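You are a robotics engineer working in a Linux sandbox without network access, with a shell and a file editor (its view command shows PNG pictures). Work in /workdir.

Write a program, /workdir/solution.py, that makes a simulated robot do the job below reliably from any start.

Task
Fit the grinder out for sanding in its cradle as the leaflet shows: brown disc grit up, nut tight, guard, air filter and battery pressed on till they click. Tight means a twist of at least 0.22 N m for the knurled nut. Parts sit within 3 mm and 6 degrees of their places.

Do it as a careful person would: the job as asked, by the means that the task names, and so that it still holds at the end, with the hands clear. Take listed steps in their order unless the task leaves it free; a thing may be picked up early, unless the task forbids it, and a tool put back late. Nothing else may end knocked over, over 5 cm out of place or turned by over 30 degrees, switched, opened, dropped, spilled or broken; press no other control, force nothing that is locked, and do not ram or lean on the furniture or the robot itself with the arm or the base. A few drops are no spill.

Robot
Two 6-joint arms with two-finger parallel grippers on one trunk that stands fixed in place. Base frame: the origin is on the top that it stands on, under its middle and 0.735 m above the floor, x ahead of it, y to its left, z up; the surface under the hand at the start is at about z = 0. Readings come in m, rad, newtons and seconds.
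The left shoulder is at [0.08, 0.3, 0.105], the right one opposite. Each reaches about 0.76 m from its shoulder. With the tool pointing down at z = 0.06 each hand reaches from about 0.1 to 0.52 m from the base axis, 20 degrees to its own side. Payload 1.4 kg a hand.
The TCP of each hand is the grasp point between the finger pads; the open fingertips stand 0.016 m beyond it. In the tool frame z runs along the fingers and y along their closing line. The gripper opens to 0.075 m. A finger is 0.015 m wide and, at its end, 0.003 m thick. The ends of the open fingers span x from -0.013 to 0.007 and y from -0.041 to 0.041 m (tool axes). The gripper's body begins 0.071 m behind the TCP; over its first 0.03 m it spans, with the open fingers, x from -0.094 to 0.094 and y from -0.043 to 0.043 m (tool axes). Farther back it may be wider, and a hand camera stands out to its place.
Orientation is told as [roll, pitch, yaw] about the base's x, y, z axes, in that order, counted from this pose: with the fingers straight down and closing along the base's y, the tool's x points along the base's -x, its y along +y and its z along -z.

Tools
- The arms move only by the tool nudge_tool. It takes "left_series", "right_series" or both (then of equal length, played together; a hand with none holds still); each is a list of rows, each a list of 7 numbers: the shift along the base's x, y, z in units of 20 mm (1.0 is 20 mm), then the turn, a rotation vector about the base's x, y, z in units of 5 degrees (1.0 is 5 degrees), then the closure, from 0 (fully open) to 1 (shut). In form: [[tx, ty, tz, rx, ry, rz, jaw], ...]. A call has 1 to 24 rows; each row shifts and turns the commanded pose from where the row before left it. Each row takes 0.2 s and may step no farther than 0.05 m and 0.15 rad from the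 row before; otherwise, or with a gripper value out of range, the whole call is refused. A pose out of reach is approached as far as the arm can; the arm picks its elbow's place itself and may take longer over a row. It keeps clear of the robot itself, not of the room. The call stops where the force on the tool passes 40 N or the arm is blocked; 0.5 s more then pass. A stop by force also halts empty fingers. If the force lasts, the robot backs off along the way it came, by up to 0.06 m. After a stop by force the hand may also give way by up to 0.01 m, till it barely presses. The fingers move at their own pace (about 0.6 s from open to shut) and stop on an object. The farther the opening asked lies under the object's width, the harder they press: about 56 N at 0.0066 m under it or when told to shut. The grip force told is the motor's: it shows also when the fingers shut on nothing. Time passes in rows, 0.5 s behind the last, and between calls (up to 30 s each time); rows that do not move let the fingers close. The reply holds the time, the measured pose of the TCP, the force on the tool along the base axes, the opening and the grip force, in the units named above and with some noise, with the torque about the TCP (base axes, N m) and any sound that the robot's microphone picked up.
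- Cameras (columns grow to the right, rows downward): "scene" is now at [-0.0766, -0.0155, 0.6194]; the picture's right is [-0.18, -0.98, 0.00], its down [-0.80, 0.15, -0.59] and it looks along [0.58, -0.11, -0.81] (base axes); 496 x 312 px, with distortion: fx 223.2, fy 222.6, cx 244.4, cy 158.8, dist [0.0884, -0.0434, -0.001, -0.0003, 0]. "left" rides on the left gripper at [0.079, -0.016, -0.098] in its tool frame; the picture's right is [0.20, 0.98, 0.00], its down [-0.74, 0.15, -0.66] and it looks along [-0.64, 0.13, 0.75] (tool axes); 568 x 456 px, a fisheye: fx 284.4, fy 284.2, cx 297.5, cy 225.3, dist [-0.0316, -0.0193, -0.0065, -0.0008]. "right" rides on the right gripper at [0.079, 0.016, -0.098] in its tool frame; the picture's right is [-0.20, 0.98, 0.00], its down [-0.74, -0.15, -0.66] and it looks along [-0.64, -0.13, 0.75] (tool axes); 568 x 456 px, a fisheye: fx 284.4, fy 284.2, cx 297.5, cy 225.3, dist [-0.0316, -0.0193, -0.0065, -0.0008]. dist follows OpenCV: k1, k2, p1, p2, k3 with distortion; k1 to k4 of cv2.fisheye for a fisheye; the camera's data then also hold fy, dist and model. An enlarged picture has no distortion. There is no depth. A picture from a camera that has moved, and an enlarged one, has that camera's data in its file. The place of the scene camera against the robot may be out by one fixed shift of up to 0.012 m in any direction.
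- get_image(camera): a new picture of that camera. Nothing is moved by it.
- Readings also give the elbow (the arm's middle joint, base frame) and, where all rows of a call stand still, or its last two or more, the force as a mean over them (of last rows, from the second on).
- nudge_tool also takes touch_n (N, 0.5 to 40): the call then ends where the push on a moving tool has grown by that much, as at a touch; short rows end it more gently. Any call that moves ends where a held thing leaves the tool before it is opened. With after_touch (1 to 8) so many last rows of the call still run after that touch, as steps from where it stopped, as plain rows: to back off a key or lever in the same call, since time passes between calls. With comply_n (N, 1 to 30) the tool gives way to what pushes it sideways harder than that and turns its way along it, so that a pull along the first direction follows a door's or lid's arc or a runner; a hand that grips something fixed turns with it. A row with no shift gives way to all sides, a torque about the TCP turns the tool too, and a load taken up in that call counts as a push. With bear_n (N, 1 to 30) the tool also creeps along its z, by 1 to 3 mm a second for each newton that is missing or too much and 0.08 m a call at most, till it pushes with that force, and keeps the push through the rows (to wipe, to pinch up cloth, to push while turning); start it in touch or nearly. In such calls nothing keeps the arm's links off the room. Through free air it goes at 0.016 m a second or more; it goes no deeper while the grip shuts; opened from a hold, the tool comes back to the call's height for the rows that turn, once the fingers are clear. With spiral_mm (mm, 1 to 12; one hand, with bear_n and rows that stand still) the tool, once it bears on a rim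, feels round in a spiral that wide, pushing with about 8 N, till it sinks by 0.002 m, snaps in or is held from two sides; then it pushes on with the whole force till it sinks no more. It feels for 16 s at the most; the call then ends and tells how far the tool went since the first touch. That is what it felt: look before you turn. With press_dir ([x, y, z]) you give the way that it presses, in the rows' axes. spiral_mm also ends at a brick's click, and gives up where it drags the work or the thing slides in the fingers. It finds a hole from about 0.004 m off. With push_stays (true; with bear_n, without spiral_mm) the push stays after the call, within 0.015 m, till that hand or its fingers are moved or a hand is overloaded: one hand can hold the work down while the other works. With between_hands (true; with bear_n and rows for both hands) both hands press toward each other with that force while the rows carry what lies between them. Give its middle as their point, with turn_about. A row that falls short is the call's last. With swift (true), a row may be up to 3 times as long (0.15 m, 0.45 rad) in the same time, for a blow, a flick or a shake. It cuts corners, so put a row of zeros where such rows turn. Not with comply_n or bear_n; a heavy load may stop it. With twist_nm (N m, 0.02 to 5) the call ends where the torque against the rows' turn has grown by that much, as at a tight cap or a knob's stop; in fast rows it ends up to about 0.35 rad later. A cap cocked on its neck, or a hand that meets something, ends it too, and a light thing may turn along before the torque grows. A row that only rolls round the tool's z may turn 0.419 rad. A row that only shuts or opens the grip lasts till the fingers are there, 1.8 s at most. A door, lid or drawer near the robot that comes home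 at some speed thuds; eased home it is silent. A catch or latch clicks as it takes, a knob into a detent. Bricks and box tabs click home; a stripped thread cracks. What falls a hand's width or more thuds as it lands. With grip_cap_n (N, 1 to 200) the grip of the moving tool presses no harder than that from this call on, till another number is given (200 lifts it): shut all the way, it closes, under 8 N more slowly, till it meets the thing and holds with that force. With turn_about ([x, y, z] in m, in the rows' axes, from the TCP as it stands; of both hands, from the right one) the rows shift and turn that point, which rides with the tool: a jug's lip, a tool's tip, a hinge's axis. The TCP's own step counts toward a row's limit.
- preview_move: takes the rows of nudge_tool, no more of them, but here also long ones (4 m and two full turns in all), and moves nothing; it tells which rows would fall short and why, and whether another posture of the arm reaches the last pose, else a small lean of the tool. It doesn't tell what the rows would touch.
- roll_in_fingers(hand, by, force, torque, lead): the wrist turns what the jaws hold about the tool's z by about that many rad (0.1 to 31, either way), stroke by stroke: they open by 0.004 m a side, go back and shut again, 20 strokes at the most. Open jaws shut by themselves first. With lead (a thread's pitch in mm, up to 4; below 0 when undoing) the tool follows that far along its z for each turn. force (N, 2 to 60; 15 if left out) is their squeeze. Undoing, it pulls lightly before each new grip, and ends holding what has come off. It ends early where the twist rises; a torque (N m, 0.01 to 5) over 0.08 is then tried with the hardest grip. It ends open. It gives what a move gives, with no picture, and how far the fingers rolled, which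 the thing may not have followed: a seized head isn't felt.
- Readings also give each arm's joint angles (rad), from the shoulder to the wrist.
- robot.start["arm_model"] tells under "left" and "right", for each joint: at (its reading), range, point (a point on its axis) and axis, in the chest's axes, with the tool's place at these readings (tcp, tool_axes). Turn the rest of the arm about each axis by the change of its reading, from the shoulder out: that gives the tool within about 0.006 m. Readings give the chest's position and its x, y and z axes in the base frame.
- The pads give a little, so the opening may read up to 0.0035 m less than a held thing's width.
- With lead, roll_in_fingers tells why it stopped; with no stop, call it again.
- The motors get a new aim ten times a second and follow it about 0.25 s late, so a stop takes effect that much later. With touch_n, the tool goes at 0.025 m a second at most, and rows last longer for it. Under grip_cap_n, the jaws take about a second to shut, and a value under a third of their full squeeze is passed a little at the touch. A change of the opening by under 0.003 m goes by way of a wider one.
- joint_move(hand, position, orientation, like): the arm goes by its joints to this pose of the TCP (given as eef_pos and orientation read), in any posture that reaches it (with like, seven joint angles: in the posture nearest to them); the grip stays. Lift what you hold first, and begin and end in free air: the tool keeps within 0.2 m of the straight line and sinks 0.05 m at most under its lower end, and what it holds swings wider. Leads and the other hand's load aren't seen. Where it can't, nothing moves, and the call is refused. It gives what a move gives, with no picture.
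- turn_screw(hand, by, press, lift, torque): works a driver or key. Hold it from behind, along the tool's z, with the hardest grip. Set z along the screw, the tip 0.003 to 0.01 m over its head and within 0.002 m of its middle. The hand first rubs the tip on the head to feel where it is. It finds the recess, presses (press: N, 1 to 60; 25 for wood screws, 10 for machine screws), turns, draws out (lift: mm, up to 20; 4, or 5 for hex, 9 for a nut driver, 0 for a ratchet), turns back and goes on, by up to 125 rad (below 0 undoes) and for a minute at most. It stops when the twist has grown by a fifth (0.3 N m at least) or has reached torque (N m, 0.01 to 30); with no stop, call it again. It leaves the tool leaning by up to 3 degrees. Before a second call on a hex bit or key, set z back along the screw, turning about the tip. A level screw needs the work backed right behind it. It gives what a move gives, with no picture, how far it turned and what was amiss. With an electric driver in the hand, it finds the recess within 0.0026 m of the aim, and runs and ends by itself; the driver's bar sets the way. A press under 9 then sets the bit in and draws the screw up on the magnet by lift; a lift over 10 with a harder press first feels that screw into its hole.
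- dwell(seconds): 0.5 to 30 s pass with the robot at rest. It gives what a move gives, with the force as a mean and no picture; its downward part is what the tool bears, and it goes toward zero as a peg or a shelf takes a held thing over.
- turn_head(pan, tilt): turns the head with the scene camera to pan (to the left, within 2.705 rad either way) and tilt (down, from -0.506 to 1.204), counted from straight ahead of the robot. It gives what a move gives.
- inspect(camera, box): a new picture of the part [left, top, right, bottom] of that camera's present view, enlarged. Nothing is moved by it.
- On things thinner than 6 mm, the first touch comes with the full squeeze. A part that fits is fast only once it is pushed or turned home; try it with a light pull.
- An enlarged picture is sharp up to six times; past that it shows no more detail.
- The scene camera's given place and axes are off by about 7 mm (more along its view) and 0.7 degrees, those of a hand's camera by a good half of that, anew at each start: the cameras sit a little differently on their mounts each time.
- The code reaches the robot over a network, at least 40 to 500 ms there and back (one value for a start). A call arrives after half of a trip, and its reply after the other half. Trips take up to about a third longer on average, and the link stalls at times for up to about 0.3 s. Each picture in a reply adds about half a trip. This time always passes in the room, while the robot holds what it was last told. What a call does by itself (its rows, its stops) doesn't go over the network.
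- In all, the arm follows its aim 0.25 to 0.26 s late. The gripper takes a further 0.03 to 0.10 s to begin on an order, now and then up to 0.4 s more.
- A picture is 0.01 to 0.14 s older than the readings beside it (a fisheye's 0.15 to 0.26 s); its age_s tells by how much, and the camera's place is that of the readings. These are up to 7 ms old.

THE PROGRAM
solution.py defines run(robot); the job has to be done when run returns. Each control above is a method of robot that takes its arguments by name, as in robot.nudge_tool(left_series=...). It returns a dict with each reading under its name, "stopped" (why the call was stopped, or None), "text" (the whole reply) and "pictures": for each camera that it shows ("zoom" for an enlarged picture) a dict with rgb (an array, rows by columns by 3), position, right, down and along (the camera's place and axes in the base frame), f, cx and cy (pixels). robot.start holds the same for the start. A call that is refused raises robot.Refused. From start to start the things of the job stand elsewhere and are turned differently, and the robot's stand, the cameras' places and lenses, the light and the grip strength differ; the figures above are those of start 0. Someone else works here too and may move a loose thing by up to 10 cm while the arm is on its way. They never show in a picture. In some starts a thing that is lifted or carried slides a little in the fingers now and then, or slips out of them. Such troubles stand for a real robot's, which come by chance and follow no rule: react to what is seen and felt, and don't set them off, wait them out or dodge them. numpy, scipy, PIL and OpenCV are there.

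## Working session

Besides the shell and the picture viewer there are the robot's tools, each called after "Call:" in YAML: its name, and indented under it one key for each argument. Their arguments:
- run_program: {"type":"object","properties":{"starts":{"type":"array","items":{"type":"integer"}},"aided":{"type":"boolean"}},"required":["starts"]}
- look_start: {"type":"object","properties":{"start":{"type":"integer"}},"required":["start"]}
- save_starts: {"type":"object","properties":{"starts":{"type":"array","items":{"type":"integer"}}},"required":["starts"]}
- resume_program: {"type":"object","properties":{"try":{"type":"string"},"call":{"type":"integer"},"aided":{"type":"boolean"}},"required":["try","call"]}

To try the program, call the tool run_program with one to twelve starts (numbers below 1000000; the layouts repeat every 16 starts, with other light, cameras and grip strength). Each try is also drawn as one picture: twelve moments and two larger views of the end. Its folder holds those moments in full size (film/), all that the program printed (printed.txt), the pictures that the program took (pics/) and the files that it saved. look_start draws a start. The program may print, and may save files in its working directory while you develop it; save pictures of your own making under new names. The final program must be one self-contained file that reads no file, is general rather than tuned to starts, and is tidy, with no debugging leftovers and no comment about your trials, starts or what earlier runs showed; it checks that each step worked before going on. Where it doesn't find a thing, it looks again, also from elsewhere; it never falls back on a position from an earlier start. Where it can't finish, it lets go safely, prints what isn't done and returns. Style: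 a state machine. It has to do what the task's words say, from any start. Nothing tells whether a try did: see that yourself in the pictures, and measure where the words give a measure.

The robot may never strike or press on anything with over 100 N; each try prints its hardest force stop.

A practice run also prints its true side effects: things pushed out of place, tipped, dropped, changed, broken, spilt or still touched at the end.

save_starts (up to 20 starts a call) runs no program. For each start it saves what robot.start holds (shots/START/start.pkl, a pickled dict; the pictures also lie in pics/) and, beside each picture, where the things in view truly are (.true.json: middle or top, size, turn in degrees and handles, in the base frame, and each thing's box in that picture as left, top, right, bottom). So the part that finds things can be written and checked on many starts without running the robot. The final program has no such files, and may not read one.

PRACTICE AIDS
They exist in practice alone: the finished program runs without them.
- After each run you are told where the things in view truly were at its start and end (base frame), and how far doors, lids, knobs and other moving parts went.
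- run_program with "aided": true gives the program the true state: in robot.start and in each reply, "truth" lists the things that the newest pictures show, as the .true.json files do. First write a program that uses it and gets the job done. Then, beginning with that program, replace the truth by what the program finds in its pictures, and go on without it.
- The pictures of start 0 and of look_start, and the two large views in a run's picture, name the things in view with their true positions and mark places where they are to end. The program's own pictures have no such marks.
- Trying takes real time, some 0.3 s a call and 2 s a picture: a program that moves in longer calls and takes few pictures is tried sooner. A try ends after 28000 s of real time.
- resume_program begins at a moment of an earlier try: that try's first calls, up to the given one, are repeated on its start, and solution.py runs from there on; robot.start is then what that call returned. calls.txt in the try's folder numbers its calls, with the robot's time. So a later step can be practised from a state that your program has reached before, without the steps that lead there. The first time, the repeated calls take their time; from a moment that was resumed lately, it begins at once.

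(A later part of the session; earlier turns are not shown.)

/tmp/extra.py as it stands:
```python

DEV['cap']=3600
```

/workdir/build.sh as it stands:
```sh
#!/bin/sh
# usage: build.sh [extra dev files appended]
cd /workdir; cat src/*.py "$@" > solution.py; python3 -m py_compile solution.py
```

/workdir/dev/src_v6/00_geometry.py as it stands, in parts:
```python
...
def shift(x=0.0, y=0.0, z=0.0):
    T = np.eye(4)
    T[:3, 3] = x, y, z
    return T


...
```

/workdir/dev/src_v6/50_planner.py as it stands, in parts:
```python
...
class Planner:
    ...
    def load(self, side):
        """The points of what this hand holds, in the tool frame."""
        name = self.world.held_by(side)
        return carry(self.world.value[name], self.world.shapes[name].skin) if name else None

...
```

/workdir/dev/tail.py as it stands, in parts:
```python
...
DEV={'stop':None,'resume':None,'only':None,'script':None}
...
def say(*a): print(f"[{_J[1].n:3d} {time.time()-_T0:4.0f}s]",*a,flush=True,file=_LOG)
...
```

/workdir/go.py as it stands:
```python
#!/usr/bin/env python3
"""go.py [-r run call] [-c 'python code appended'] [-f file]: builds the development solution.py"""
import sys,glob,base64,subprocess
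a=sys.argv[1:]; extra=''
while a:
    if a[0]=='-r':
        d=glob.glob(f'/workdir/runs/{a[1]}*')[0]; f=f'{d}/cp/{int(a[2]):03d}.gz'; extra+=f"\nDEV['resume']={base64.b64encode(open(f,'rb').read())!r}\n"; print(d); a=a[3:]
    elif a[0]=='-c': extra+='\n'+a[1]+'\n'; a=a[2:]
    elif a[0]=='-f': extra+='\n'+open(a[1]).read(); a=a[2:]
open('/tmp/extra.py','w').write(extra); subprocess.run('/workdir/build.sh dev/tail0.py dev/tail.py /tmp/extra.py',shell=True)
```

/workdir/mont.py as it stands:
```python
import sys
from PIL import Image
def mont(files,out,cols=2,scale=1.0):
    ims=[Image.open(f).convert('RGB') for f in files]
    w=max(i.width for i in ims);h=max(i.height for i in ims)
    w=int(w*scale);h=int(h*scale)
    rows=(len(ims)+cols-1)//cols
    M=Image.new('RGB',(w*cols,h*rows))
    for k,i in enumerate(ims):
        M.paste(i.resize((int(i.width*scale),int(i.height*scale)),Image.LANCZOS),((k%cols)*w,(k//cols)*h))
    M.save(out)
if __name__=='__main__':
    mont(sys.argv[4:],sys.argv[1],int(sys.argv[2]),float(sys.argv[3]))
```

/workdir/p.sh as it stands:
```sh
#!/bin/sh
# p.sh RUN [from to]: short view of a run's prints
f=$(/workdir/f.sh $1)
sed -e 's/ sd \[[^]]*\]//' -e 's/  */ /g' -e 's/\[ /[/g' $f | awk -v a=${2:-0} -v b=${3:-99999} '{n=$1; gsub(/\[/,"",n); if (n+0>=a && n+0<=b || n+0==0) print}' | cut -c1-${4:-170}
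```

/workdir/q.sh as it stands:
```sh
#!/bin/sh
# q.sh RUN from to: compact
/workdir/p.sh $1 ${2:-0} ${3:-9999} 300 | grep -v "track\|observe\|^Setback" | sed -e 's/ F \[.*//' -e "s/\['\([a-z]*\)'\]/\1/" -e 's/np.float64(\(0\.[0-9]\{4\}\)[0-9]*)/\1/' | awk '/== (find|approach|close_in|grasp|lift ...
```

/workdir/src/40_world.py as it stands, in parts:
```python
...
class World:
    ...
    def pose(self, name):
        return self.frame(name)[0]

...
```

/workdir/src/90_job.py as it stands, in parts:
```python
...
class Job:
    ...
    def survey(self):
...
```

Call:
run_program:
  starts: [59,107,175,195,300,301,302,303,304,305,306,307]
  aided: true

```text
start 59: the program ran to its end; ended at 827 s after 391 calls; force stops 0; side effects: none; picture: runs/053_start59/film.png
truly, at the start (base frame, m): steel flange middle [0.296, -0.198, 0.004], turned 159.0 degrees; red backing pad middle [0.28, 0.29, 0.069], turned -90.0 degrees; brown sanding disc middle [0.42, 0.29, 0.061], turned -90.0 degrees; black guard middle [0.213, -0.313, 0.027], turned 72.0 degrees; knurled nut middle [0.21, 0.049, 0.007], turned -42.0 degrees; orange air filter middle [0.217, -0.164, 0.022], turned -76.0 degrees; battery pack middle [0.476, -0.143, 0.05], turned -49.0 degrees; blue sanding disc middle [0.36, 0.42, 0.061], turned -90.0 degrees; cordless grinder middle [0.411, 0.044, 0.096], turned -90.0 degrees; lid middle [0.67, -0.42, 0.153], turned -80.0 degrees; penetrating oil can middle [0.67, -0.42, 0.081], turned -80.0 degrees; torch middle [0.67, 0.49, 0.022], turned -102.0 degrees; leaflet middle [0.635, 0.014, 0.133], turned -92.0 degrees
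truly, at the end (base frame, m): red backing pad middle [0.358, 0.141, 0.143], turned -104.0 degrees; brown sanding disc middle [0.358, 0.142, 0.153], turned -136.0 degrees; black guard middle [0.359, 0.13, 0.132], turned -89.0 degrees; knurled nut middle [0.359, 0.141, 0.16], turned 34.0 degrees; orange air filter middle [0.359, -0.011, 0.08], turned -90.0 degrees; battery pack middle [0.359, -0.1, 0.078], turned -90.0 degrees; blue sanding disc middle [0.36, 0.42, 0.061], turned -90.0 degrees; lid middle [0.67, -0.42, 0.153], turned -80.0 degrees; penetrating oil can middle [0.67, -0.42, 0.081], turned -80.0 degrees
Setback: the guard is no longer where it was.
The grinder is fitted out for sanding.

start 107: the program ran to its end; ended at 823 s after 390 calls; force stops 0; side effects: none; picture: runs/053_start107/film.png
truly, at the start (base frame, m): steel flange middle [0.296, -0.198, 0.004], turned 159.0 degrees; red backing pad middle [0.28, 0.29, 0.069], turned -90.0 degrees; brown sanding disc middle [0.42, 0.29, 0.061], turned -90.0 degrees; black guard middle [0.213, -0.313, 0.027], turned 72.0 degrees; knurled nut middle [0.21, 0.049, 0.007], turned -42.0 degrees; orange air filter middle [0.217, -0.164, 0.022], turned -76.0 degrees; battery pack middle [0.476, -0.143, 0.05], turned -49.0 degrees; blue sanding disc middle [0.36, 0.42, 0.061], turned -90.0 degrees; cordless grinder middle [0.411, 0.044, 0.096], turned -90.0 degrees; lid middle [0.67, -0.42, 0.153], turned -80.0 degrees; penetrating oil can middle [0.67, -0.42, 0.081], turned -80.0 degrees; torch middle [0.67, 0.49, 0.022], turned -102.0 degrees; leaflet middle [0.635, 0.014, 0.133], turned -92.0 degrees
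truly, at the end (base frame, m): red backing pad middle [0.358, 0.141, 0.143], turned -103.0 degrees; brown sanding disc middle [0.359, 0.142, 0.153], turned -133.0 degrees; black guard middle [0.359, 0.13, 0.132], turned -89.0 degrees; knurled nut middle [0.359, 0.141, 0.16], turned 18.0 degrees; orange air filter middle [0.36, -0.011, 0.08], turned -90.0 degrees; battery pack middle [0.36, -0.1, 0.078], turned -90.0 degrees; blue sanding disc middle [0.36, 0.42, 0.061], turned -90.0 degrees; lid middle [0.67, -0.42, 0.153], turned -80.0 degrees; penetrating oil can middle [0.67, -0.42, 0.081], turned -80.0 degrees
The grinder is fitted out for sanding.

start 175: the program ran to its end; ended at 900 s after 417 calls; force stops 0; side effects: none; picture: runs/053_start175/film.png
truly, at the start (base frame, m): steel flange middle [0.202, -0.085, 0.004], turned -5.0 degrees; red backing pad middle [0.28, 0.04, 0.069], turned -90.0 degrees; brown sanding disc middle [0.42, 0.04, 0.061], turned -90.0 degrees; black guard middle [0.154, -0.553, 0.027], turned -124.0 degrees; knurled nut middle [0.315, -0.44, 0.007], turned 158.0 degrees; orange air filter middle [0.173, -0.379, 0.022], turned 148.0 degrees; battery pack middle [0.434, -0.576, 0.05], turned -59.0 degrees; blue sanding disc middle [0.36, 0.17, 0.061], turned -90.0 degrees; torch middle [0.67, 0.24, 0.022], turned -102.0 degrees
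truly, at the end (base frame, m): steel flange middle [0.36, -0.116, 0.13], turned 22.0 degrees; red backing pad middle [0.359, -0.116, 0.143], turned -89.0 degrees; brown sanding disc middle [0.359, -0.116, 0.153], turned -26.0 degrees; black guard middle [0.36, -0.128, 0.132], turned -90.0 degrees; knurled nut middle [0.36, -0.116, 0.16], turned 104.0 degrees; orange air filter middle [0.359, -0.268, 0.08], turned 90.0 degrees; battery pack middle [0.359, -0.358, 0.078], turned -90.0 degrees; cordless grinder middle [0.41, -0.213, 0.096], turned -90.0 degrees; blue sanding disc middle [0.36, 0.17, 0.061], turned -90.0 degrees; lid middle [0.67, -0.67, 0.153], turned -80.0 degrees
Setback: the knurled nut is no longer where it was.
The grinder is fitted out for sanding.

start 195: the program ran to its end; ended at 1030 s after 444 calls; force stops 0; side effects: none; picture: runs/053_start195/film.png
truly, at the start (base frame, m): steel flange middle [0.451, 0.125, 0.004], turned -169.0 degrees; red backing pad middle [0.28, 0.24, 0.069], turned -90.0 degrees; brown sanding disc middle [0.42, 0.24, 0.061], turned -90.0 degrees; black guard middle [0.168, -0.156, 0.027], turned 80.0 degrees; knurled nut middle [0.463, 0.047, 0.007], turned 98.0 degrees; orange air filter middle [0.128, 0.039, 0.022], turned 142.0 degrees; battery pack middle [0.427, -0.332, 0.05], turned -32.0 degrees; blue sanding disc middle [0.36, 0.37, 0.061], turned -90.0 degrees; cordless grinder middle [0.411, -0.006, 0.096], turned -90.0 degrees; torch middle [0.67, 0.44, 0.022], turned -102.0 degrees; lid middle [0.67, -0.47, 0.153], turned -80.0 degrees; leaflet middle [0.666, 0.095, 0.133], turned -91.0 degrees; penetrating oil can middle [0.67, -0.47, 0.081], turned -80.0 degrees
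truly, at the end (base frame, m): red backing pad middle [0.359, 0.091, 0.143], turned -89.0 degrees; brown sanding disc middle [0.358, 0.091, 0.153], turned -81.0 degrees; black guard middle [0.359, 0.08, 0.132], turned -90.0 degrees; knurled nut middle [0.359, 0.091, 0.16], turned 79.0 degrees; orange air filter middle [0.359, -0.061, 0.08], turned 90.0 degrees; battery pack middle [0.359, -0.15, 0.078], turned -90.0 degrees; blue sanding disc middle [0.36, 0.37, 0.061], turned -90.0 degrees; lid middle [0.67, -0.47, 0.153], turned -80.0 degrees; penetrating oil can middle [0.67, -0.47, 0.081], turned -80.0 degrees
Setback: the steel flange has less room than it seemed.
Setback: the fingers missed the backing pad.
The grinder is fitted out for sanding.

start 300: the program ran to its end; ended at 882 s after 385 calls; force stops 0; side effects: none; picture: runs/053_start300/film.png
truly, at the start (base frame, m): steel flange middle [0.097, 0.07, 0.004], turned -26.0 degrees; red backing pad middle [0.28, 0.24, 0.069], turned -90.0 degrees; brown sanding disc middle [0.42, 0.24, 0.061], turned -90.0 degrees; black guard middle [0.28, -0.272, 0.027], turned 137.0 degrees; knurled nut middle [0.272, -0.019, 0.007], turned 124.0 degrees; orange air filter middle [0.417, -0.274, 0.022], turned -17.0 degrees; battery pack middle [0.503, -0.194, 0.05], turned -141.0 degrees; blue sanding disc middle [0.36, 0.37, 0.061], turned -90.0 degrees; cordless grinder middle [0.411, -0.006, 0.096], turned -90.0 degrees; torch middle [0.67, 0.44, 0.022], turned -102.0 degrees; lid middle [0.67, -0.47, 0.153], turned -80.0 degrees; penetrating oil can middle [0.67, -0.47, 0.081], turned -80.0 degrees; leaflet middle [0.658, -0.048, 0.133], turned -89.0 degrees
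truly, at the end (base frame, m): red backing pad middle [0.358, 0.091, 0.143], turned -88.0 degrees; brown sanding disc middle [0.358, 0.091, 0.153], turned -131.0 degrees; black guard middle [0.359, 0.08, 0.132], turned -90.0 degrees; knurled nut middle [0.359, 0.091, 0.16], turned 32.0 degrees; orange air filter middle [0.359, -0.061, 0.08], turned 91.0 degrees; battery pack middle [0.359, -0.15, 0.078], turned -90.0 degrees; blue sanding disc middle [0.36, 0.37, 0.061], turned -90.0 degrees; lid middle [0.67, -0.47, 0.153], turned -80.0 degrees
The grinder is fitted out for sanding.

start 301: the program ran to its end; ended at 872 s after 412 calls; force stops 0; side effects: none; picture: runs/053_start301/film.png
truly, at the start (base frame, m): steel flange middle [0.173, 0.08, 0.004], turned -133.0 degrees; red backing pad middle [0.28, 0.24, 0.069], turned -90.0 degrees; brown sanding disc middle [0.42, 0.24, 0.061], turned -90.0 degrees; black guard middle [0.134, -0.172, 0.027], turned -97.0 degrees; knurled nut middle [0.356, -0.3, 0.007], turned 121.0 degrees; orange air filter middle [0.457, -0.182, 0.022], turned 104.0 degrees; battery pack middle [0.234, -0.042, 0.05], turned 46.0 degrees; blue sanding disc middle [0.36, 0.37, 0.061], turned -90.0 degrees; cordless grinder middle [0.411, -0.006, 0.096], turned -90.0 degrees; torch middle [0.67, 0.44, 0.022], turned -102.0 degrees; lid middle [0.67, -0.47, 0.153], turned -80.0 degrees; penetrating oil can middle [0.67, -0.47, 0.081], turned -80.0 degrees; leaflet middle [0.646, 0.069, 0.133], turned -85.0 degrees
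truly, at the end (base frame, m): red backing pad middle [0.358, 0.091, 0.143], turned -92.0 degrees; brown sanding disc middle [0.358, 0.091, 0.153], turned -134.0 degrees; black guard middle [0.359, 0.08, 0.132], turned -90.0 degrees; knurled nut middle [0.359, 0.091, 0.16], turned 150.0 degrees; orange air filter middle [0.359, -0.061, 0.08], turned 90.0 degrees; battery pack middle [0.359, -0.151, 0.078], turned -90.0 degrees; blue sanding disc middle [0.36, 0.37, 0.061], turned -90.0 degrees; lid middle [0.67, -0.47, 0.153], turned -80.0 degrees
The grinder is fitted out for sanding.

start 302: the program ran to its end; ended at 1026 s after 451 calls; force stops 0; side effects: none; picture: runs/053_start302/film.png
truly, at the start (base frame, m): steel flange middle [0.327, 0.106, 0.004], turned 154.0 degrees; red backing pad middle [0.28, 0.04, 0.069], turned -90.0 degrees; brown sanding disc middle [0.42, 0.04, 0.061], turned -90.0 degrees; black guard middle [0.12, -0.499, 0.027], turned -108.0 degrees; knurled nut middle [0.308, -0.49, 0.007], turned -45.0 degrees; orange air filter middle [0.172, -0.166, 0.022], turned -70.0 degrees; battery pack middle [0.491, -0.495, 0.05], turned 96.0 degrees; blue sanding disc middle [0.36, 0.17, 0.061], turned -90.0 degrees; torch middle [0.67, 0.24, 0.022], turned -102.0 degrees
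truly, at the end (base frame, m): steel flange middle [0.358, -0.117, 0.13], turned 94.0 degrees; red backing pad middle [0.358, -0.116, 0.143], turned -90.0 degrees; brown sanding disc middle [0.358, -0.116, 0.153], turned -57.0 degrees; black guard middle [0.359, -0.127, 0.132], turned -90.0 degrees; knurled nut middle [0.359, -0.116, 0.16], turned -30.0 degrees; orange air filter middle [0.359, -0.268, 0.08], turned -89.0 degrees; battery pack middle [0.359, -0.358, 0.078], turned -89.0 degrees; cordless grinder middle [0.41, -0.212, 0.096], turned -90.0 degrees; blue sanding disc middle [0.36, 0.17, 0.061], turned -90.0 degrees; lid middle [0.67, -0.67, 0.153], turned -80.0 degrees
Setback: the steel flange has less room than it seemed.
The grinder is fitted out for sanding.

start 303: the program ran to its end; ended at 859 s after 386 calls; force stops 0; side effects: none; picture: runs/053_start303/film.png
truly, at the start (base frame, m): steel flange middle [0.202, -0.085, 0.004], turned -5.0 degrees; red backing pad middle [0.28, 0.04, 0.069], turned -90.0 degrees; brown sanding disc middle [0.42, 0.04, 0.061], turned -90.0 degrees; black guard middle [0.154, -0.553, 0.027], turned -124.0 degrees; knurled nut middle [0.315, -0.44, 0.007], turned 158.0 degrees; orange air filter middle [0.173, -0.379, 0.022], turned 148.0 degrees; battery pack middle [0.434, -0.576, 0.05], turned -59.0 degrees; blue sanding disc middle [0.36, 0.17, 0.061], turned -90.0 degrees; torch middle [0.67, 0.24, 0.022], turned -102.0 degrees
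truly, at the end (base frame, m): red backing pad middle [0.358, -0.109, 0.143], turned -57.0 degrees; brown sanding disc middle [0.358, -0.109, 0.153], turned -26.0 degrees; black guard middle [0.359, -0.121, 0.132], turned -90.0 degrees; knurled nut middle [0.359, -0.11, 0.16], turned 160.0 degrees; orange air filter middle [0.359, -0.262, 0.08], turned 90.0 degrees; battery pack middle [0.359, -0.351, 0.078], turned -89.0 degrees; cordless grinder middle [0.41, -0.206, 0.096], turned -90.0 degrees; blue sanding disc middle [0.36, 0.17, 0.061], turned -90.0 degrees; lid middle [0.67, -0.67, 0.153], turned -80.0 degrees
The grinder is fitted out for sanding.

start 304: the program ran to its end; ended at 986 s after 415 calls; force stops 0; side effects: none; picture: runs/053_start304/film.png
truly, at the start (base frame, m): steel flange middle [0.204, 0.011, 0.004], turned 80.0 degrees; red backing pad middle [0.28, 0.14, 0.069], turned -90.0 degrees; brown sanding disc middle [0.42, 0.14, 0.061], turned -90.0 degrees; black guard middle [0.282, -0.467, 0.027], turned 73.0 degrees; knurled nut middle [0.416, 0.071, 0.007], turned -121.0 degrees; orange air filter middle [0.123, -0.175, 0.022], turned 45.0 degrees; battery pack middle [0.272, -0.17, 0.05], turned -176.0 degrees; blue sanding disc middle [0.36, 0.27, 0.061], turned -90.0 degrees; cordless grinder middle [0.411, -0.106, 0.096], turned -90.0 degrees; torch middle [0.67, 0.34, 0.022], turned -102.0 degrees; leaflet middle [0.66, -0.058, 0.133], turned -89.0 degrees; lid middle [0.67, -0.57, 0.153], turned -80.0 degrees; penetrating oil can middle [0.67, -0.57, 0.081], turned -80.0 degrees
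truly, at the end (base frame, m): steel flange middle [0.359, -0.01, 0.13], turned 10.0 degrees; red backing pad middle [0.358, -0.01, 0.143], turned -65.0 degrees; brown sanding disc middle [0.358, -0.01, 0.153], turned -56.0 degrees; black guard middle [0.359, -0.021, 0.132], turned -90.0 degrees; knurled nut middle [0.359, -0.009, 0.16], turned -71.0 degrees; orange air filter middle [0.359, -0.161, 0.08], turned -90.0 degrees; battery pack middle [0.359, -0.251, 0.078], turned -89.0 degrees; blue sanding disc middle [0.36, 0.27, 0.061], turned -90.0 degrees; lid middle [0.67, -0.57, 0.153], turned -80.0 degrees
Setback: the knurled nut is no longer where it was.
The grinder is fitted out for sanding.

start 305: the program ran to its end; ended at 921 s after 415 calls; force stops 0; side effects: none; picture: runs/053_start305/film.png
truly, at the start (base frame, m): steel flange middle [0.276, 0.173, 0.004], turned 78.0 degrees; red backing pad middle [0.28, 0.24, 0.069], turned -90.0 degrees; brown sanding disc middle [0.42, 0.24, 0.061], turned -90.0 degrees; black guard middle [0.193, -0.317, 0.027], turned -173.0 degrees; knurled nut middle [0.316, -0.274, 0.007], turned 83.0 degrees; orange air filter middle [0.197, -0.071, 0.022], turned 14.0 degrees; battery pack middle [0.512, -0.333, 0.05], turned 126.0 degrees; blue sanding disc middle [0.36, 0.37, 0.061], turned -90.0 degrees; cordless grinder middle [0.411, -0.006, 0.096], turned -90.0 degrees; torch middle [0.67, 0.44, 0.022], turned -102.0 degrees; leaflet middle [0.631, 0.068, 0.133], turned -94.0 degrees; lid middle [0.67, -0.47, 0.153], turned -80.0 degrees; penetrating oil can middle [0.67, -0.47, 0.081], turned -80.0 degrees
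truly, at the end (base frame, m): red backing pad middle [0.36, 0.091, 0.143], turned -92.0 degrees; brown sanding disc middle [0.359, 0.09, 0.153], turned -136.0 degrees; black guard middle [0.36, 0.079, 0.132], turned -91.0 degrees; knurled nut middle [0.36, 0.091, 0.16], turned 49.0 degrees; orange air filter middle [0.359, -0.061, 0.08], turned 89.0 degrees; battery pack middle [0.359, -0.151, 0.078], turned -91.0 degrees; blue sanding disc middle [0.36, 0.37, 0.061], turned -90.0 degrees; lid middle [0.67, -0.47, 0.153], turned -80.0 degrees
Setback: the battery is not in the hand.
The grinder is fitted out for sanding.

start 306: the program ran to its end; ended at 940 s after 409 calls; force stops 0; side effects: none; picture: runs/053_start306/film.png
truly, at the start (base frame, m): steel flange middle [0.266, -0.083, 0.004], turned -161.0 degrees; red backing pad middle [0.28, 0.24, 0.069], turned -90.0 degrees; brown sanding disc middle [0.42, 0.24, 0.061], turned -90.0 degrees; black guard middle [0.259, -0.251, 0.027], turned -76.0 degrees; knurled nut middle [0.465, 0.019, 0.007], turned 35.0 degrees; orange air filter middle [0.257, 0.081, 0.022], turned 110.0 degrees; battery pack middle [0.512, -0.233, 0.05], turned 68.0 degrees; blue sanding disc middle [0.36, 0.37, 0.061], turned -90.0 degrees; cordless grinder middle [0.411, -0.006, 0.096], turned -90.0 degrees; torch middle [0.67, 0.44, 0.022], turned -102.0 degrees; lid middle [0.67, -0.47, 0.153], turned -80.0 degrees; penetrating oil can middle [0.67, -0.47, 0.081], turned -80.0 degrees; leaflet middle [0.636, 0.059, 0.133], turned -85.0 degrees
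truly, at the end (base frame, m): red backing pad middle [0.358, 0.091, 0.143], turned -93.0 degrees; brown sanding disc middle [0.358, 0.091, 0.153], turned -135.0 degrees; black guard middle [0.359, 0.08, 0.132], turned -89.0 degrees; knurled nut middle [0.359, 0.091, 0.16], turned -45.0 degrees; orange air filter middle [0.359, -0.061, 0.08], turned -91.0 degrees; battery pack middle [0.359, -0.15, 0.078], turned -90.0 degrees; blue sanding disc middle [0.36, 0.37, 0.061], turned -90.0 degrees; lid middle [0.67, -0.47, 0.153], turned -80.0 degrees
The grinder is fitted out for sanding.

start 307: the program ran to its end; ended at 1114 s after 433 calls; force stops 0; side effects: none; picture: runs/053_start307/film.png
truly, at the start (base frame, m): steel flange middle [0.451, 0.125, 0.004], turned -169.0 degrees; red backing pad middle [0.28, 0.24, 0.069], turned -90.0 degrees; brown sanding disc middle [0.42, 0.24, 0.061], turned -90.0 degrees; black guard middle [0.168, -0.156, 0.027], turned 80.0 degrees; knurled nut middle [0.463, 0.047, 0.007], turned 98.0 degrees; orange air filter middle [0.128, 0.039, 0.022], turned 142.0 degrees; battery pack middle [0.427, -0.332, 0.05], turned -32.0 degrees; blue sanding disc middle [0.36, 0.37, 0.061], turned -90.0 degrees; cordless grinder middle [0.411, -0.006, 0.096], turned -90.0 degrees; torch middle [0.67, 0.44, 0.022], turned -102.0 degrees; lid middle [0.67, -0.47, 0.153], turned -80.0 degrees; leaflet middle [0.666, 0.095, 0.133], turned -91.0 degrees; penetrating oil can middle [0.67, -0.47, 0.081], turned -80.0 degrees
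truly, at the end (base frame, m): red backing pad middle [0.359, 0.091, 0.143], turned -92.0 degrees; brown sanding disc middle [0.359, 0.091, 0.153], turned -134.0 degrees; black guard middle [0.359, 0.08, 0.132], turned -90.0 degrees; knurled nut middle [0.359, 0.091, 0.16], turned 80.0 degrees; orange air filter middle [0.359, -0.061, 0.08], turned 90.0 degrees; battery pack middle [0.359, -0.15, 0.078], turned -90.0 degrees; blue sanding disc middle [0.36, 0.37, 0.061], turned -90.0 degrees; lid middle [0.67, -0.47, 0.153], turned -80.0 degrees
Setback: the steel flange has less room than it seemed.
The grinder is fitted out for sanding.
```

```bash
cd /workdir && grep -h "find_anew" runs/053_*/dev.txt; cat > /tmp/gr.py <<'EOF'
import pickle,sys,numpy as np
for run in sys.argv[1:]:
    L=pickle.load(open(f'/workdir/runs/{run}/log.pkl','rb')); last={}
    for i,(n,a,d) in enumerate(L):
        for t in d.get('truth') or []:
            nm=t.get('name')
            if 'grinder' in nm:
                m=np.array(t['middle'])
                if nm not in last or np.abs(m-last[nm]).max()>0.0012: print(run,i,n,m); last[nm]=m
EOF
python3 /tmp/gr.py 053_start175 053_start302 053_start303
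```

```text
Traceback (most recent call last):
  File "/tmp/gr.py", line 8, in <module>
    m=np.array(t['middle'])
               ~^^^^^^^^^^
KeyError: 'middle'
```

```bash
cd /workdir && python3 - <<'EOF'
import pickle
L=pickle.load(open('/workdir/runs/053_start175/log.pkl','rb'))
for n,a,d in L[10:40]:
    if d.get('truth'): print(d['truth']); break
EOF
```

```text
[{'name': 'steel flange', 'centre': [0.202, -0.085, 0.004], 'size': [0.038, 0.038, 0.008], 'yaw': -5.0, 'tilt': 0, 'foot_top_z': [0.0, 0.008]}, {'name': 'red backing pad', 'centre': [0.28, 0.04, 0.069], 'size': [0.1, 0.1, 0.018], 'yaw': -90.0, 'tilt': 0, 'foot_top_z': [0.06, 0.078]}, {'name': 'brown sanding disc', 'centre': [0.42, 0.04, 0.061], 'size': [0.1, 0.1, 0.001], 'yaw': -90.0, 'tilt': 0, 'foot_top_z': [0.06, 0.061]}, {'name': 'black guard', 'centre': [0.154, -0.553, 0.027], 'size': [0.095, 0.118, 0.054], 'yaw': -124.0, 'tilt': 0, 'foot_top_z': [0.0, 0.054]}, {'name': 'knurled nut', 'centre': [0.315, -0.44, 0.007], 'size': [0.04, 0.04, 0.014], 'yaw': 158.0, 'tilt': 0, 'foot_top_z': [0.0, 0.014]}, {'name': 'orange air filter', 'centre': [0.173, -0.379, 0.022], 'size': [0.042, 0.057, 0.044], 'yaw': 148.0, 'tilt': 0, 'foot_top_z': [0.0, 0.044]}, {'name': 'battery pack', 'centre': [0.434, -0.576, 0.05], 'size': [0.052, 0.062, 0.1], 'yaw': -59.0, 'tilt': 0, 'foot_top_z': [0.0, 0.1]}, {'name': 'cordless grinder', 'centre': [0.411, -0.213, 0.096], 'size': [0.254, 0.167, 0.136], 'yaw': -90.0, 'tilt': 0, 'foot_top_z': [0.028, 0.164]}, {'name': 'blue sanding disc', 'centre': [0.36, 0.17, 0.061], 'size': [0.1, 0.1, 0.001], 'yaw': -90.0, 'tilt': 0, 'foot_top_z': [0.06, 0.061]}, {'name': 'lid', 'centre': [0.67, -0.67, 0.153], 'size': [0.066, 0.066, 0.046], 'yaw': -80.0, 'tilt': 0, 'foot_top_z': [0.13, 0.176]},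 {'name': 'leaflet', 'centre': [0.638, -0.282, 0.133], 'size': [0.42, 0.193, 0.265], 'yaw': -96.0, 'tilt': 0, 'foot_top_z': [0.0, 0.265]}]
```

```bash
cd /workdir && sed -i "s/'middle'/'centre'/" /tmp/gr.py; python3 /tmp/gr.py 053_start175 053_start302 053_start303 053_start59; ./q.sh 053_start175 0 20; grep -n "^ *1[0-9] \|^ *[0-9] " runs/053_start175/calls.txt | cut -c1-120
```

```text
053_start175 4 nudge_tool [ 0.411 -0.213  0.096]
053_start302 4 nudge_tool [ 0.41  -0.213  0.096]
053_start303 4 nudge_tool [ 0.411 -0.206  0.096]
053_start303 264 nudge_tool [ 0.409 -0.206  0.096]
053_start59 0 start [0.411 0.044 0.096]
053_start59 282 nudge_tool [0.41  0.046 0.096]
[0 0s] == survey guard left TRUE [154. -553. 27.] z0 tilt 0 yaw -124.0 gap 75.0
[12 42s] about right True grinder:0.80/463 cradle:0.74/428 pad:0.86/125 blue disc:0.86/104 disc:0.83/104 battery:0.67/221 nut:0.82/141 
[16 54s] about left True grinder:0.64/467 cradle:0.62/440 disc:0.82/46 battery:0.64/190 filter:0.61/129 nut:0.58/108 d [13.9 -2.6 -8.7]
[20 67s] about right True grinder:0.72/482 cradle:0.72/241 pad:0.86/60 blue disc:0.86/70 disc:0.82/90 d [0.7 -0.2 2.1] [0. -0.4 -0.1]
1:1 1.8 s turn_head
2:2 1.9 s get_image
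3:3 6.2 s nudge_tool
4:4 11.6 s nudge_tool
5:5 11.7 s inspect
6:6 11.8 s inspect
7:7 12.0 s inspect
8:8 12.1 s inspect
9:9 12.2 s inspect
10:10 12.4 s inspect
11:11 20.4 s nudge_tool
12:12 20.5 s get_image
13:13 24.9 s nudge_tool
14:14 30.4 s nudge_tool
15:15 31.2 s nudge_tool
16:16 31.2 s get_image
17:17 37.6 s nudge_tool
18:18 38.5 s nudge_tool
19:19 42.3 s nudge_tool
```

```bash
cd /workdir && python3 - <<'EOF'
import pickle,numpy as np
for run in ('053_start175','053_start302','053_start303'):
    L=pickle.load(open(f'/workdir/runs/{run}/log.pkl','rb'))
    for n,a,d in L[0:5]:
        print(run,n,d.get('right_eef_pos'),d.get('right_orientation'),d.get('right_force'),d.get('right_finger_gap'),[ (t['name'],t['centre']) for t in d.get('truth') or [] if 'grind' in t['name']])
EOF
ls runs/053_start175/pics | head; python3 mont.py /tmp/a.png 2 1.5 runs/053_start175/pics/000_scene.png runs/053_start175/pics/000_right.png runs/053_start303/pics/000_scene.png runs/053_start303/pics/000_right.png
```

```text
053_start175 start [0.187, -0.6301, 0.1167] [-0.004, 0.012, -0.019] [-0.2, 0.1, 0.8] 0.0749 []
053_start175 turn_head [0.1867, -0.6303, 0.1167] [-0.004, 0.012, -0.019] [-0.1, -0.2, 0.8] 0.0749 []
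053_start175 get_image None None None None []
053_start175 nudge_tool [0.1868, -0.6303, 0.1167] [-0.004, 0.012, -0.019] [0.6, 0.8, -0.3] 0.0749 []
053_start175 nudge_tool [0.3574, -0.4588, 0.3798] [0.017, -0.963, -0.499] [-0.7, -1.5, -0.6] 0.0749 [('cordless grinder', [0.411, -0.213, 0.096])]
053_start302 start [0.1904, -0.6295, 0.1162] [0.002, -0.005, -0.023] [-0.4, -1.5, -0.5] 0.075 []
053_start302 turn_head [0.1902, -0.6297, 0.1162] [0.002, -0.007, -0.024] [0.0, -0.3, -0.3] 0.075 []
053_start302 get_image None None None None []
053_start302 nudge_tool [0.1902, -0.6297, 0.1162] [0.002, -0.007, -0.024] [0.1, 0.1, 0.5] 0.075 []
053_start302 nudge_tool [0.3551, -0.4618, 0.3777] [0.002, -0.958, -0.508] [-0.3, -1.8, -0.9] 0.075 [('cordless grinder', [0.41, -0.213, 0.096])]
053_start303 start [0.187, -0.6307, 0.1176] [-0.005, 0.01, -0.019] [-0.1, -0.5, -0.4] 0.0752 []
053_start303 turn_head [0.1867, -0.6308, 0.1176] [-0.007, 0.01, -0.019] [-0.1, 0.5, 0.1] 0.0752 []
053_start303 get_image None None None None []
053_start303 nudge_tool [0.1868, -0.6308, 0.1176] [-0.007, 0.01, -0.019] [0.0, -0.2, 0.4] 0.0752 []
053_start303 nudge_tool [0.3562, -0.4584, 0.3772] [0.021, -0.955, -0.503] [-0.2, -1.4, -1.0] 0.0752 [('cordless grinder', [0.411, -0.206, 0.096])]
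000_left.json
000_left.png
000_right.json
000_right.png
000_scene.json
000_scene.png
002_scene.json
002_scene.png
006_zoom.json
006_zoom.png
```

View /tmp/a.png

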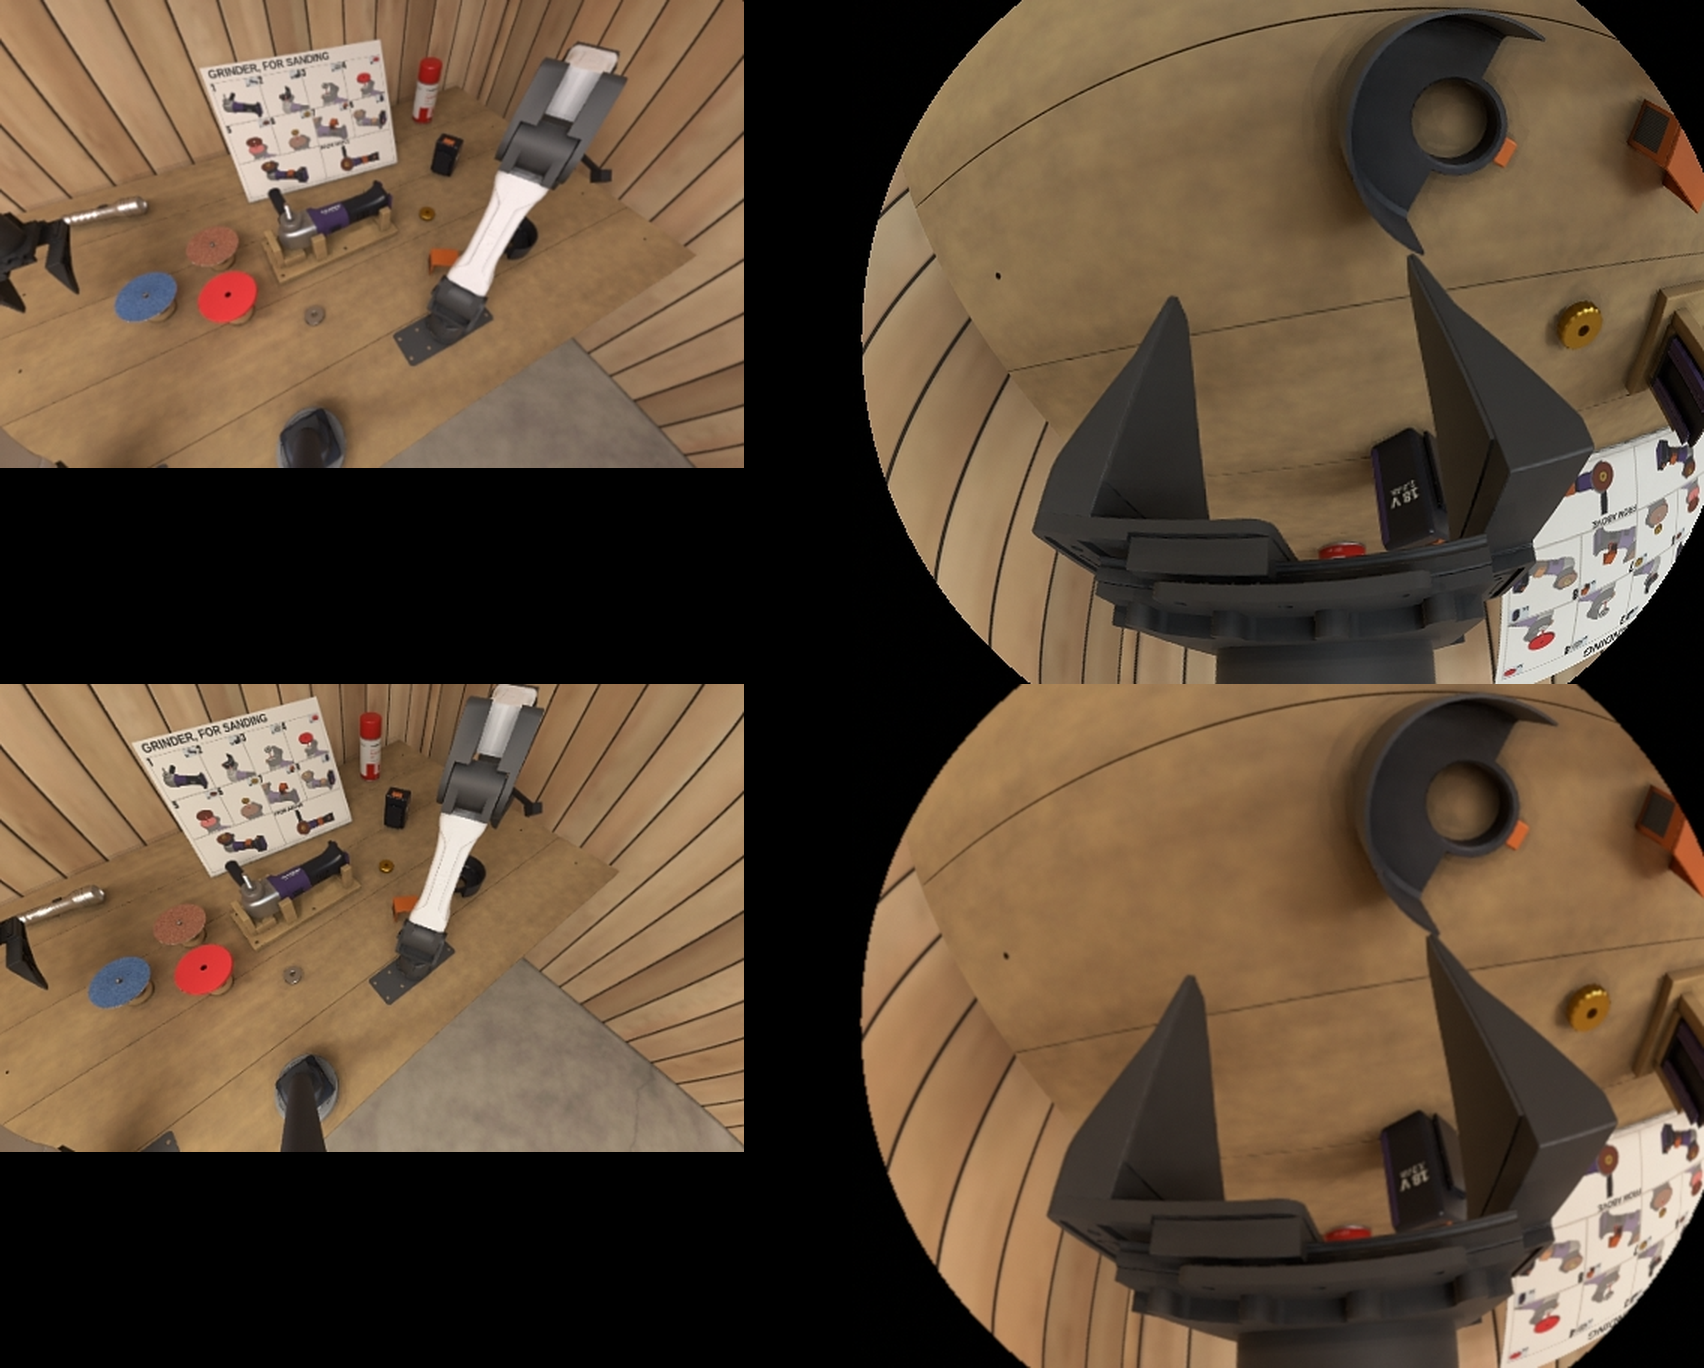

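```bash
cd /workdir && sed -n 1,75p dev/tail.py | cut -c1-220
```

```text
TN={'guard':'black guard','flange':'steel flange','nut':'knurled nut','pad':'red backing pad','disc':'brown sanding disc','blue disc':'blue sanding disc','filter':'orange air filter','battery':'battery pack','grinder':'c
DEV={'stop':None,'resume':None,'only':None,'script':None}
_J=[None,None]; _T0=time.time()
_LOG=open('dev.txt','w')
def say(*a): print(f"[{_J[1].n:3d} {time.time()-_T0:4.0f}s]",*a,flush=True,file=_LOG)
def _overlay(W,pic,name,q):
    if not hasattr(pic,'im'): pic.im=pic.rgb.copy(); pic.n=_J[1].n; pic.k=0
    T=W.relative(name,pic.camera+' camera')[0]
    u=pic.edges_of(W.shape(name),T,W.hider(W.eye(pic.camera),(name,),pic.camera))[0]
    for p in u: cv2.circle(pic.im,tuple(int(round(v*16)) for v in p),10,(0,255,0) if q>=FAIR_FIT else (255,0,255),-1,cv2.LINE_AA,4)
    pic.k+=1; cv2.putText(pic.im,f"{pic.n} {name} {q:.2f}",(3,13*pic.k),0,0.45,(255,255,0),1)
    os.makedirs('ov',exist_ok=True); cv2.imwrite(f"ov/{pic.n:03d}.jpg",pic.im[...,::-1])
def _wrap_fit(m):
    f0=getattr(World,m)
    def f(W,pic,name,*a,**k):
        if W is not _J[0].world: return f0(W,pic,name,*a,**k)
        c=pic.camera+' camera'; before=W.relative(name,c)[0]; fit=f0(W,pic,name,*a,**k); d=to_twist(inverse(before)@W.relative(name,c)[0])
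        say(f"    {m} {pic.camera} {name} q{fit.quality:.2f} n{fit.count} d",d[:3]*1000,d[3:]/DEG); _overlay(W,pic,name,fit.quality)
        return fit
    setattr(World,m,f)
for _m in('observe','track'): _wrap_fit(_m)
def status():
    J,R=_J; o=''
    if J.to_do and J.name in J.world.shapes and 'grinder' in J.world.shapes:
        T,H=J.world.relative(J.name,'grinder'); sd=np.sqrt(np.diag(H@J.world.covariance@H.T))
        if norm(J.off_seat()[:2])<0.03: o+=f" off {J.off_seat()*1000} sd {sd[:3]*1000} lean {lean_of(T)/DEG:.1f} yaw {yaw_of(T)/DEG:.1f}"
    if J.to_do:
        t=R.truth.get(TN[J.name])
        if t: o+=f" TRUE {np.array(t['centre'])*1000} z{t['foot_top_z'][0]*1000:.0f} tilt {t['tilt']} yaw {t['yaw']}"
    return o+f" gap {J.world.gap[J.side]*1000:.1f} F {np.array(J.arms.reply[J.side+'_force'])}"
def _wrap(cls,m,show):
    f0=getattr(cls,m)
    def f(s,*a,**k):
        r=f0(s,*a,**k); show(s,a,k,r); return r
    f.__name__=m
    setattr(cls,m,f)
_wrap(Job,'look_at_seat',lambda s,a,k,r: say('  seat',status()))
_wrap(Job,'verify',lambda s,a,k,r: say('  verified'))
def _played(s,a,k,r):
    txt=[l for l in s.reply['text'].split('\n') if not l.startswith(('left_','right_','clock','chest','head','left joints','right joints','stops so far'))]
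    if r or txt: say('  PLAY',r,txt)
_wrap(Arms,'play',_played)
def checkpoint(state):
    J,R=_J; W=J.world; os.makedirs('cp',exist_ok=True)
    takes={s:dict(vars(t),grip=vars(t.grip)) for s,t in J.takes.items()}
    d=dict(state=state,world={k:v for k,v in vars(W).items() if k!='shapes'},shapes=list(W.shapes),gr=(W.shapes['grinder'].samples,W.shapes['grinder'].solids) if 'grinder' in W.shapes else None,leaf=W.shapes['leaflet'].h
      arms={k:v for k,v in vars(J.arms).items() if k not in('robot','world','reply')},unseen=J.eyes.unseen,lens={c:dict(rgb=np.zeros_like(p.rgb),f=p.focal[0],fy=p.focal[1],cx=p.centre[0],cy=p.centre[1],model=p.model,dist
      job={k:v for k,v in vars(J).items() if k not in('world','arms','eyes','planner','chooser','takes','tried')},takes=takes,n=R.n,truth=R.truth)
    import gzip; pickle.dump(d,gzip.open(f'cp/{R.n:03d}.gz','wb'))
def restore(blob):
    import gzip,base64
    J,R=_J; d=pickle.loads(gzip.decompress(base64.b64decode(blob))); W=J.world; W.__dict__.update(d['world'])
    W.shapes={n:KINDS[n].shape if n in KINDS else cradle_shape() if n=='cradle' else leaflet_shape(d['leaf']) if n=='leaflet' else stand_shape() for n in d['shapes'] if 'lump' not in n}
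    if d.get('gr'): g=Shape(); g.samples,g.solids=d['gr']; g.patches=KINDS['grinder'].shape.patches; W.shapes['grinder']=g.finish()
    J.arms.__dict__.update(d['arms']); J.eyes.unseen=d['unseen']; J.eyes.lens={c:Picture(c,p) for c,p in d['lens'].items()}
    J.__dict__.update(d['job']); R.n=d['n']; R.truth=d['truth']
    J.takes={s:Take(**dict(t,grip=Grip(**t['grip']))) for s,t in d.get('takes',{J.side:d.get('take')}).items() if t}
    return d['state']
def run(robot):
    R=Logged(robot); 
    if DEV['resume']:
        class A0: start=dict(robot.start)
        if 'left_eef_pos' not in robot.start: R.start=dict({s+k:v for s in SIDES for k,v in(('_eef_pos',[.4,0,.1]),('_orientation',[0,0,0]),('_finger_gap',0.07),('_force',[0,0,0]),('_joint angles',[0,0.4,0,1.3,1.4,1.5,0]
    J=Job(R); _J[:]=J,R
    if DEV['only']: J.to_do=list(DEV['only'])
    state=getattr(J,restore(DEV['resume'])) if DEV['resume'] else J.survey
    try:
        if DEV['script']: state=DEV['script'](J,state)
        while state:
            checkpoint(state.__name__)
            say('==',state.__name__,J.to_do[:1],J.side,status() if J.to_do else '')
            if DEV['stop'] and DEV['stop'](J,state.__name__): break
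            try: state=state()
            except Setback as e: say('SETBACK',e); state=J.recover(e)
    except Exception: say('Traceback',traceback.format_exc()); raise
```

```bash
cd /workdir && cat > /tmp/x.py <<'EOF'
def _scr(J,s):
    s=J.survey(); r=np.random.default_rng(int(J.arms.robot.start['pictures']['scene']['rgb'].sum()))
    for n in('filter','battery','nut'):
        if n in J.world.shapes:
            a=r.uniform(0,6.28); say('true',n,J.world.pose(n)[:3,3]*1000); J.world.value[n]=shift(0.06*np.cos(a),0.06*np.sin(a))@J.world.value[n]
    return s
DEV['script']=_scr; DEV['cap']=1500; DEV['stop']=lambda J,s: J.name=='disc'
EOF
./go.py -f /tmp/x.py
```

```text
(no output)
```

Call:
run_program:
  starts: [308,309,310,311]
  aided: true

```text
start 308: the program ran to its end; ended at 251 s after 118 calls; force stops 0; side effects: none; picture: runs/054_start308/film.png
truly, at the start (base frame, m): steel flange middle [0.266, 0.071, 0.004], turned -172.0 degrees; red backing pad middle [0.28, 0.24, 0.069], turned -90.0 degrees; brown sanding disc middle [0.42, 0.24, 0.061], turned -90.0 degrees; black guard middle [0.118, -0.108, 0.027], turned 0.0 degrees; knurled nut middle [0.312, -0.285, 0.007], turned 119.0 degrees; orange air filter middle [0.536, -0.317, 0.022], turned -178.0 degrees; battery pack middle [0.418, -0.188, 0.05], turned -3.0 degrees; blue sanding disc middle [0.36, 0.37, 0.061], turned -90.0 degrees; cordless grinder middle [0.411, -0.006, 0.096], turned -90.0 degrees; torch middle [0.67, 0.44, 0.022], turned -102.0 degrees; lid middle [0.67, -0.47, 0.153], turned -80.0 degrees; penetrating oil can middle [0.67, -0.47, 0.081], turned -80.0 degrees; leaflet middle [0.625, 0.035, 0.133], turned -95.0 degrees
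truly, at the end (base frame, m): steel flange middle [0.36, 0.09, 0.13], turned -96.0 degrees; red backing pad middle [0.36, 0.089, 0.143], turned -93.0 degrees; brown sanding disc middle [0.42, 0.24, 0.061], turned -90.0 degrees; black guard middle [0.359, 0.079, 0.132], turned -93.0 degrees; knurled nut middle [0.312, -0.285, 0.007], turned 119.0 degrees; orange air filter middle [0.536, -0.317, 0.022], turned -178.0 degrees; battery pack middle [0.418, -0.188, 0.05], turned -3.0 degrees; blue sanding disc middle [0.36, 0.37, 0.061], turned -90.0 degrees; lid middle [0.67, -0.47, 0.153], turned -80.0 degrees; penetrating oil can middle [0.67, -0.47, 0.081], turned -80.0 degrees

start 309: the program ran to its end; ended at 338 s after 140 calls; force stops 0; side effects: none; picture: runs/054_start309/film.png
truly, at the start (base frame, m): steel flange middle [0.274, 0.01, 0.004], turned -48.0 degrees; red backing pad middle [0.28, 0.24, 0.069], turned -90.0 degrees; brown sanding disc middle [0.42, 0.24, 0.061], turned -90.0 degrees; black guard middle [0.418, -0.328, 0.027], turned 77.0 degrees; knurled nut middle [0.196, -0.077, 0.007], turned 147.0 degrees; orange air filter middle [0.22, 0.15, 0.022], turned 92.0 degrees; battery pack middle [0.409, -0.198, 0.05], turned 64.0 degrees; blue sanding disc middle [0.36, 0.37, 0.061], turned -90.0 degrees; cordless grinder middle [0.411, -0.006, 0.096], turned -90.0 degrees; torch middle [0.67, 0.44, 0.022], turned -102.0 degrees; lid middle [0.67, -0.47, 0.153], turned -80.0 degrees; penetrating oil can middle [0.67, -0.47, 0.081], turned -80.0 degrees; leaflet middle [0.631, -0.026, 0.133], turned -91.0 degrees
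truly, at the end (base frame, m): steel flange middle [0.36, 0.09, 0.13], turned -67.0 degrees; red backing pad middle [0.36, 0.091, 0.143], turned -93.0 degrees; brown sanding disc middle [0.42, 0.24, 0.061], turned -90.0 degrees; black guard middle [0.36, 0.079, 0.132], turned -90.0 degrees; knurled nut middle [0.196, -0.077, 0.007], turned 147.0 degrees; orange air filter middle [0.22, 0.15, 0.022], turned 92.0 degrees; battery pack middle [0.409, -0.198, 0.05], turned 64.0 degrees; blue sanding disc middle [0.36, 0.37, 0.061], turned -90.0 degrees; lid middle [0.67, -0.47, 0.153], turned -80.0 degrees

start 310: the program ran to its end; ended at 302 s after 131 calls; force stops 0; side effects: none; picture: runs/054_start310/film.png
truly, at the start (base frame, m): steel flange middle [0.082, 0.124, 0.004], turned -48.0 degrees; red backing pad middle [0.28, 0.24, 0.069], turned -90.0 degrees; brown sanding disc middle [0.42, 0.24, 0.061], turned -90.0 degrees; black guard middle [0.346, -0.379, 0.027], turned -16.0 degrees; knurled nut middle [0.271, -0.128, 0.007], turned -115.0 degrees; orange air filter middle [0.212, 0.032, 0.022], turned -35.0 degrees; battery pack middle [0.472, -0.26, 0.05], turned -13.0 degrees; blue sanding disc middle [0.36, 0.37, 0.061], turned -90.0 degrees; cordless grinder middle [0.411, -0.006, 0.096], turned -90.0 degrees; torch middle [0.67, 0.44, 0.022], turned -102.0 degrees; lid middle [0.67, -0.47, 0.153], turned -80.0 degrees; penetrating oil can middle [0.67, -0.47, 0.081], turned -80.0 degrees; leaflet middle [0.639, 0.017, 0.133], turned -83.0 degrees
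truly, at the end (base frame, m): steel flange middle [0.36, 0.09, 0.13], turned -157.0 degrees; red backing pad middle [0.36, 0.091, 0.143], turned -88.0 degrees; brown sanding disc middle [0.42, 0.24, 0.061], turned -90.0 degrees; black guard middle [0.36, 0.079, 0.132], turned -90.0 degrees; knurled nut middle [0.271, -0.128, 0.007], turned -115.0 degrees; orange air filter middle [0.21, 0.025, 0.022], turned -33.0 degrees; battery pack middle [0.472, -0.26, 0.05], turned -13.0 degrees; blue sanding disc middle [0.36, 0.37, 0.061], turned -90.0 degrees; lid middle [0.67, -0.47, 0.153], turned -80.0 degrees; penetrating oil can middle [0.67, -0.47, 0.081], turned -80.0 degrees

start 311: the program ran to its end; ended at 318 s after 138 calls; force stops 0; side effects: none; picture: runs/054_start311/film.png
truly, at the start (base frame, m): steel flange middle [0.346, 0.186, 0.004], turned -5.0 degrees; red backing pad middle [0.28, 0.24, 0.069], turned -90.0 degrees; brown sanding disc middle [0.42, 0.24, 0.061], turned -90.0 degrees; black guard middle [0.256, -0.306, 0.027], turned 89.0 degrees; knurled nut middle [0.492, -0.063, 0.007], turned 174.0 degrees; orange air filter middle [0.261, -0.116, 0.022], turned -46.0 degrees; battery pack middle [0.393, -0.411, 0.05], turned 170.0 degrees; blue sanding disc middle [0.36, 0.37, 0.061], turned -90.0 degrees; cordless grinder middle [0.411, -0.006, 0.096], turned -90.0 degrees; torch middle [0.67, 0.44, 0.022], turned -102.0 degrees; lid middle [0.67, -0.47, 0.153], turned -80.0 degrees; penetrating oil can middle [0.67, -0.47, 0.081], turned -80.0 degrees; leaflet middle [0.647, -0.002, 0.133], turned -90.0 degrees
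truly, at the end (base frame, m): steel flange middle [0.36, 0.09, 0.13], turned -24.0 degrees; red backing pad middle [0.36, 0.091, 0.143], turned -95.0 degrees; brown sanding disc middle [0.42, 0.24, 0.061], turned -90.0 degrees; black guard middle [0.36, 0.079, 0.132], turned -90.0 degrees; knurled nut middle [0.492, -0.063, 0.007], turned 174.0 degrees; orange air filter middle [0.261, -0.116, 0.022], turned -46.0 degrees; battery pack middle [0.393, -0.411, 0.05], turned 170.0 degrees; blue sanding disc middle [0.36, 0.37, 0.061], turned -90.0 degrees; lid middle [0.67, -0.47, 0.153], turned -80.0 degrees; penetrating oil can middle [0.67, -0.47, 0.081], turned -80.0 degrees
Setback: the steel flange has less room than it seemed.
```

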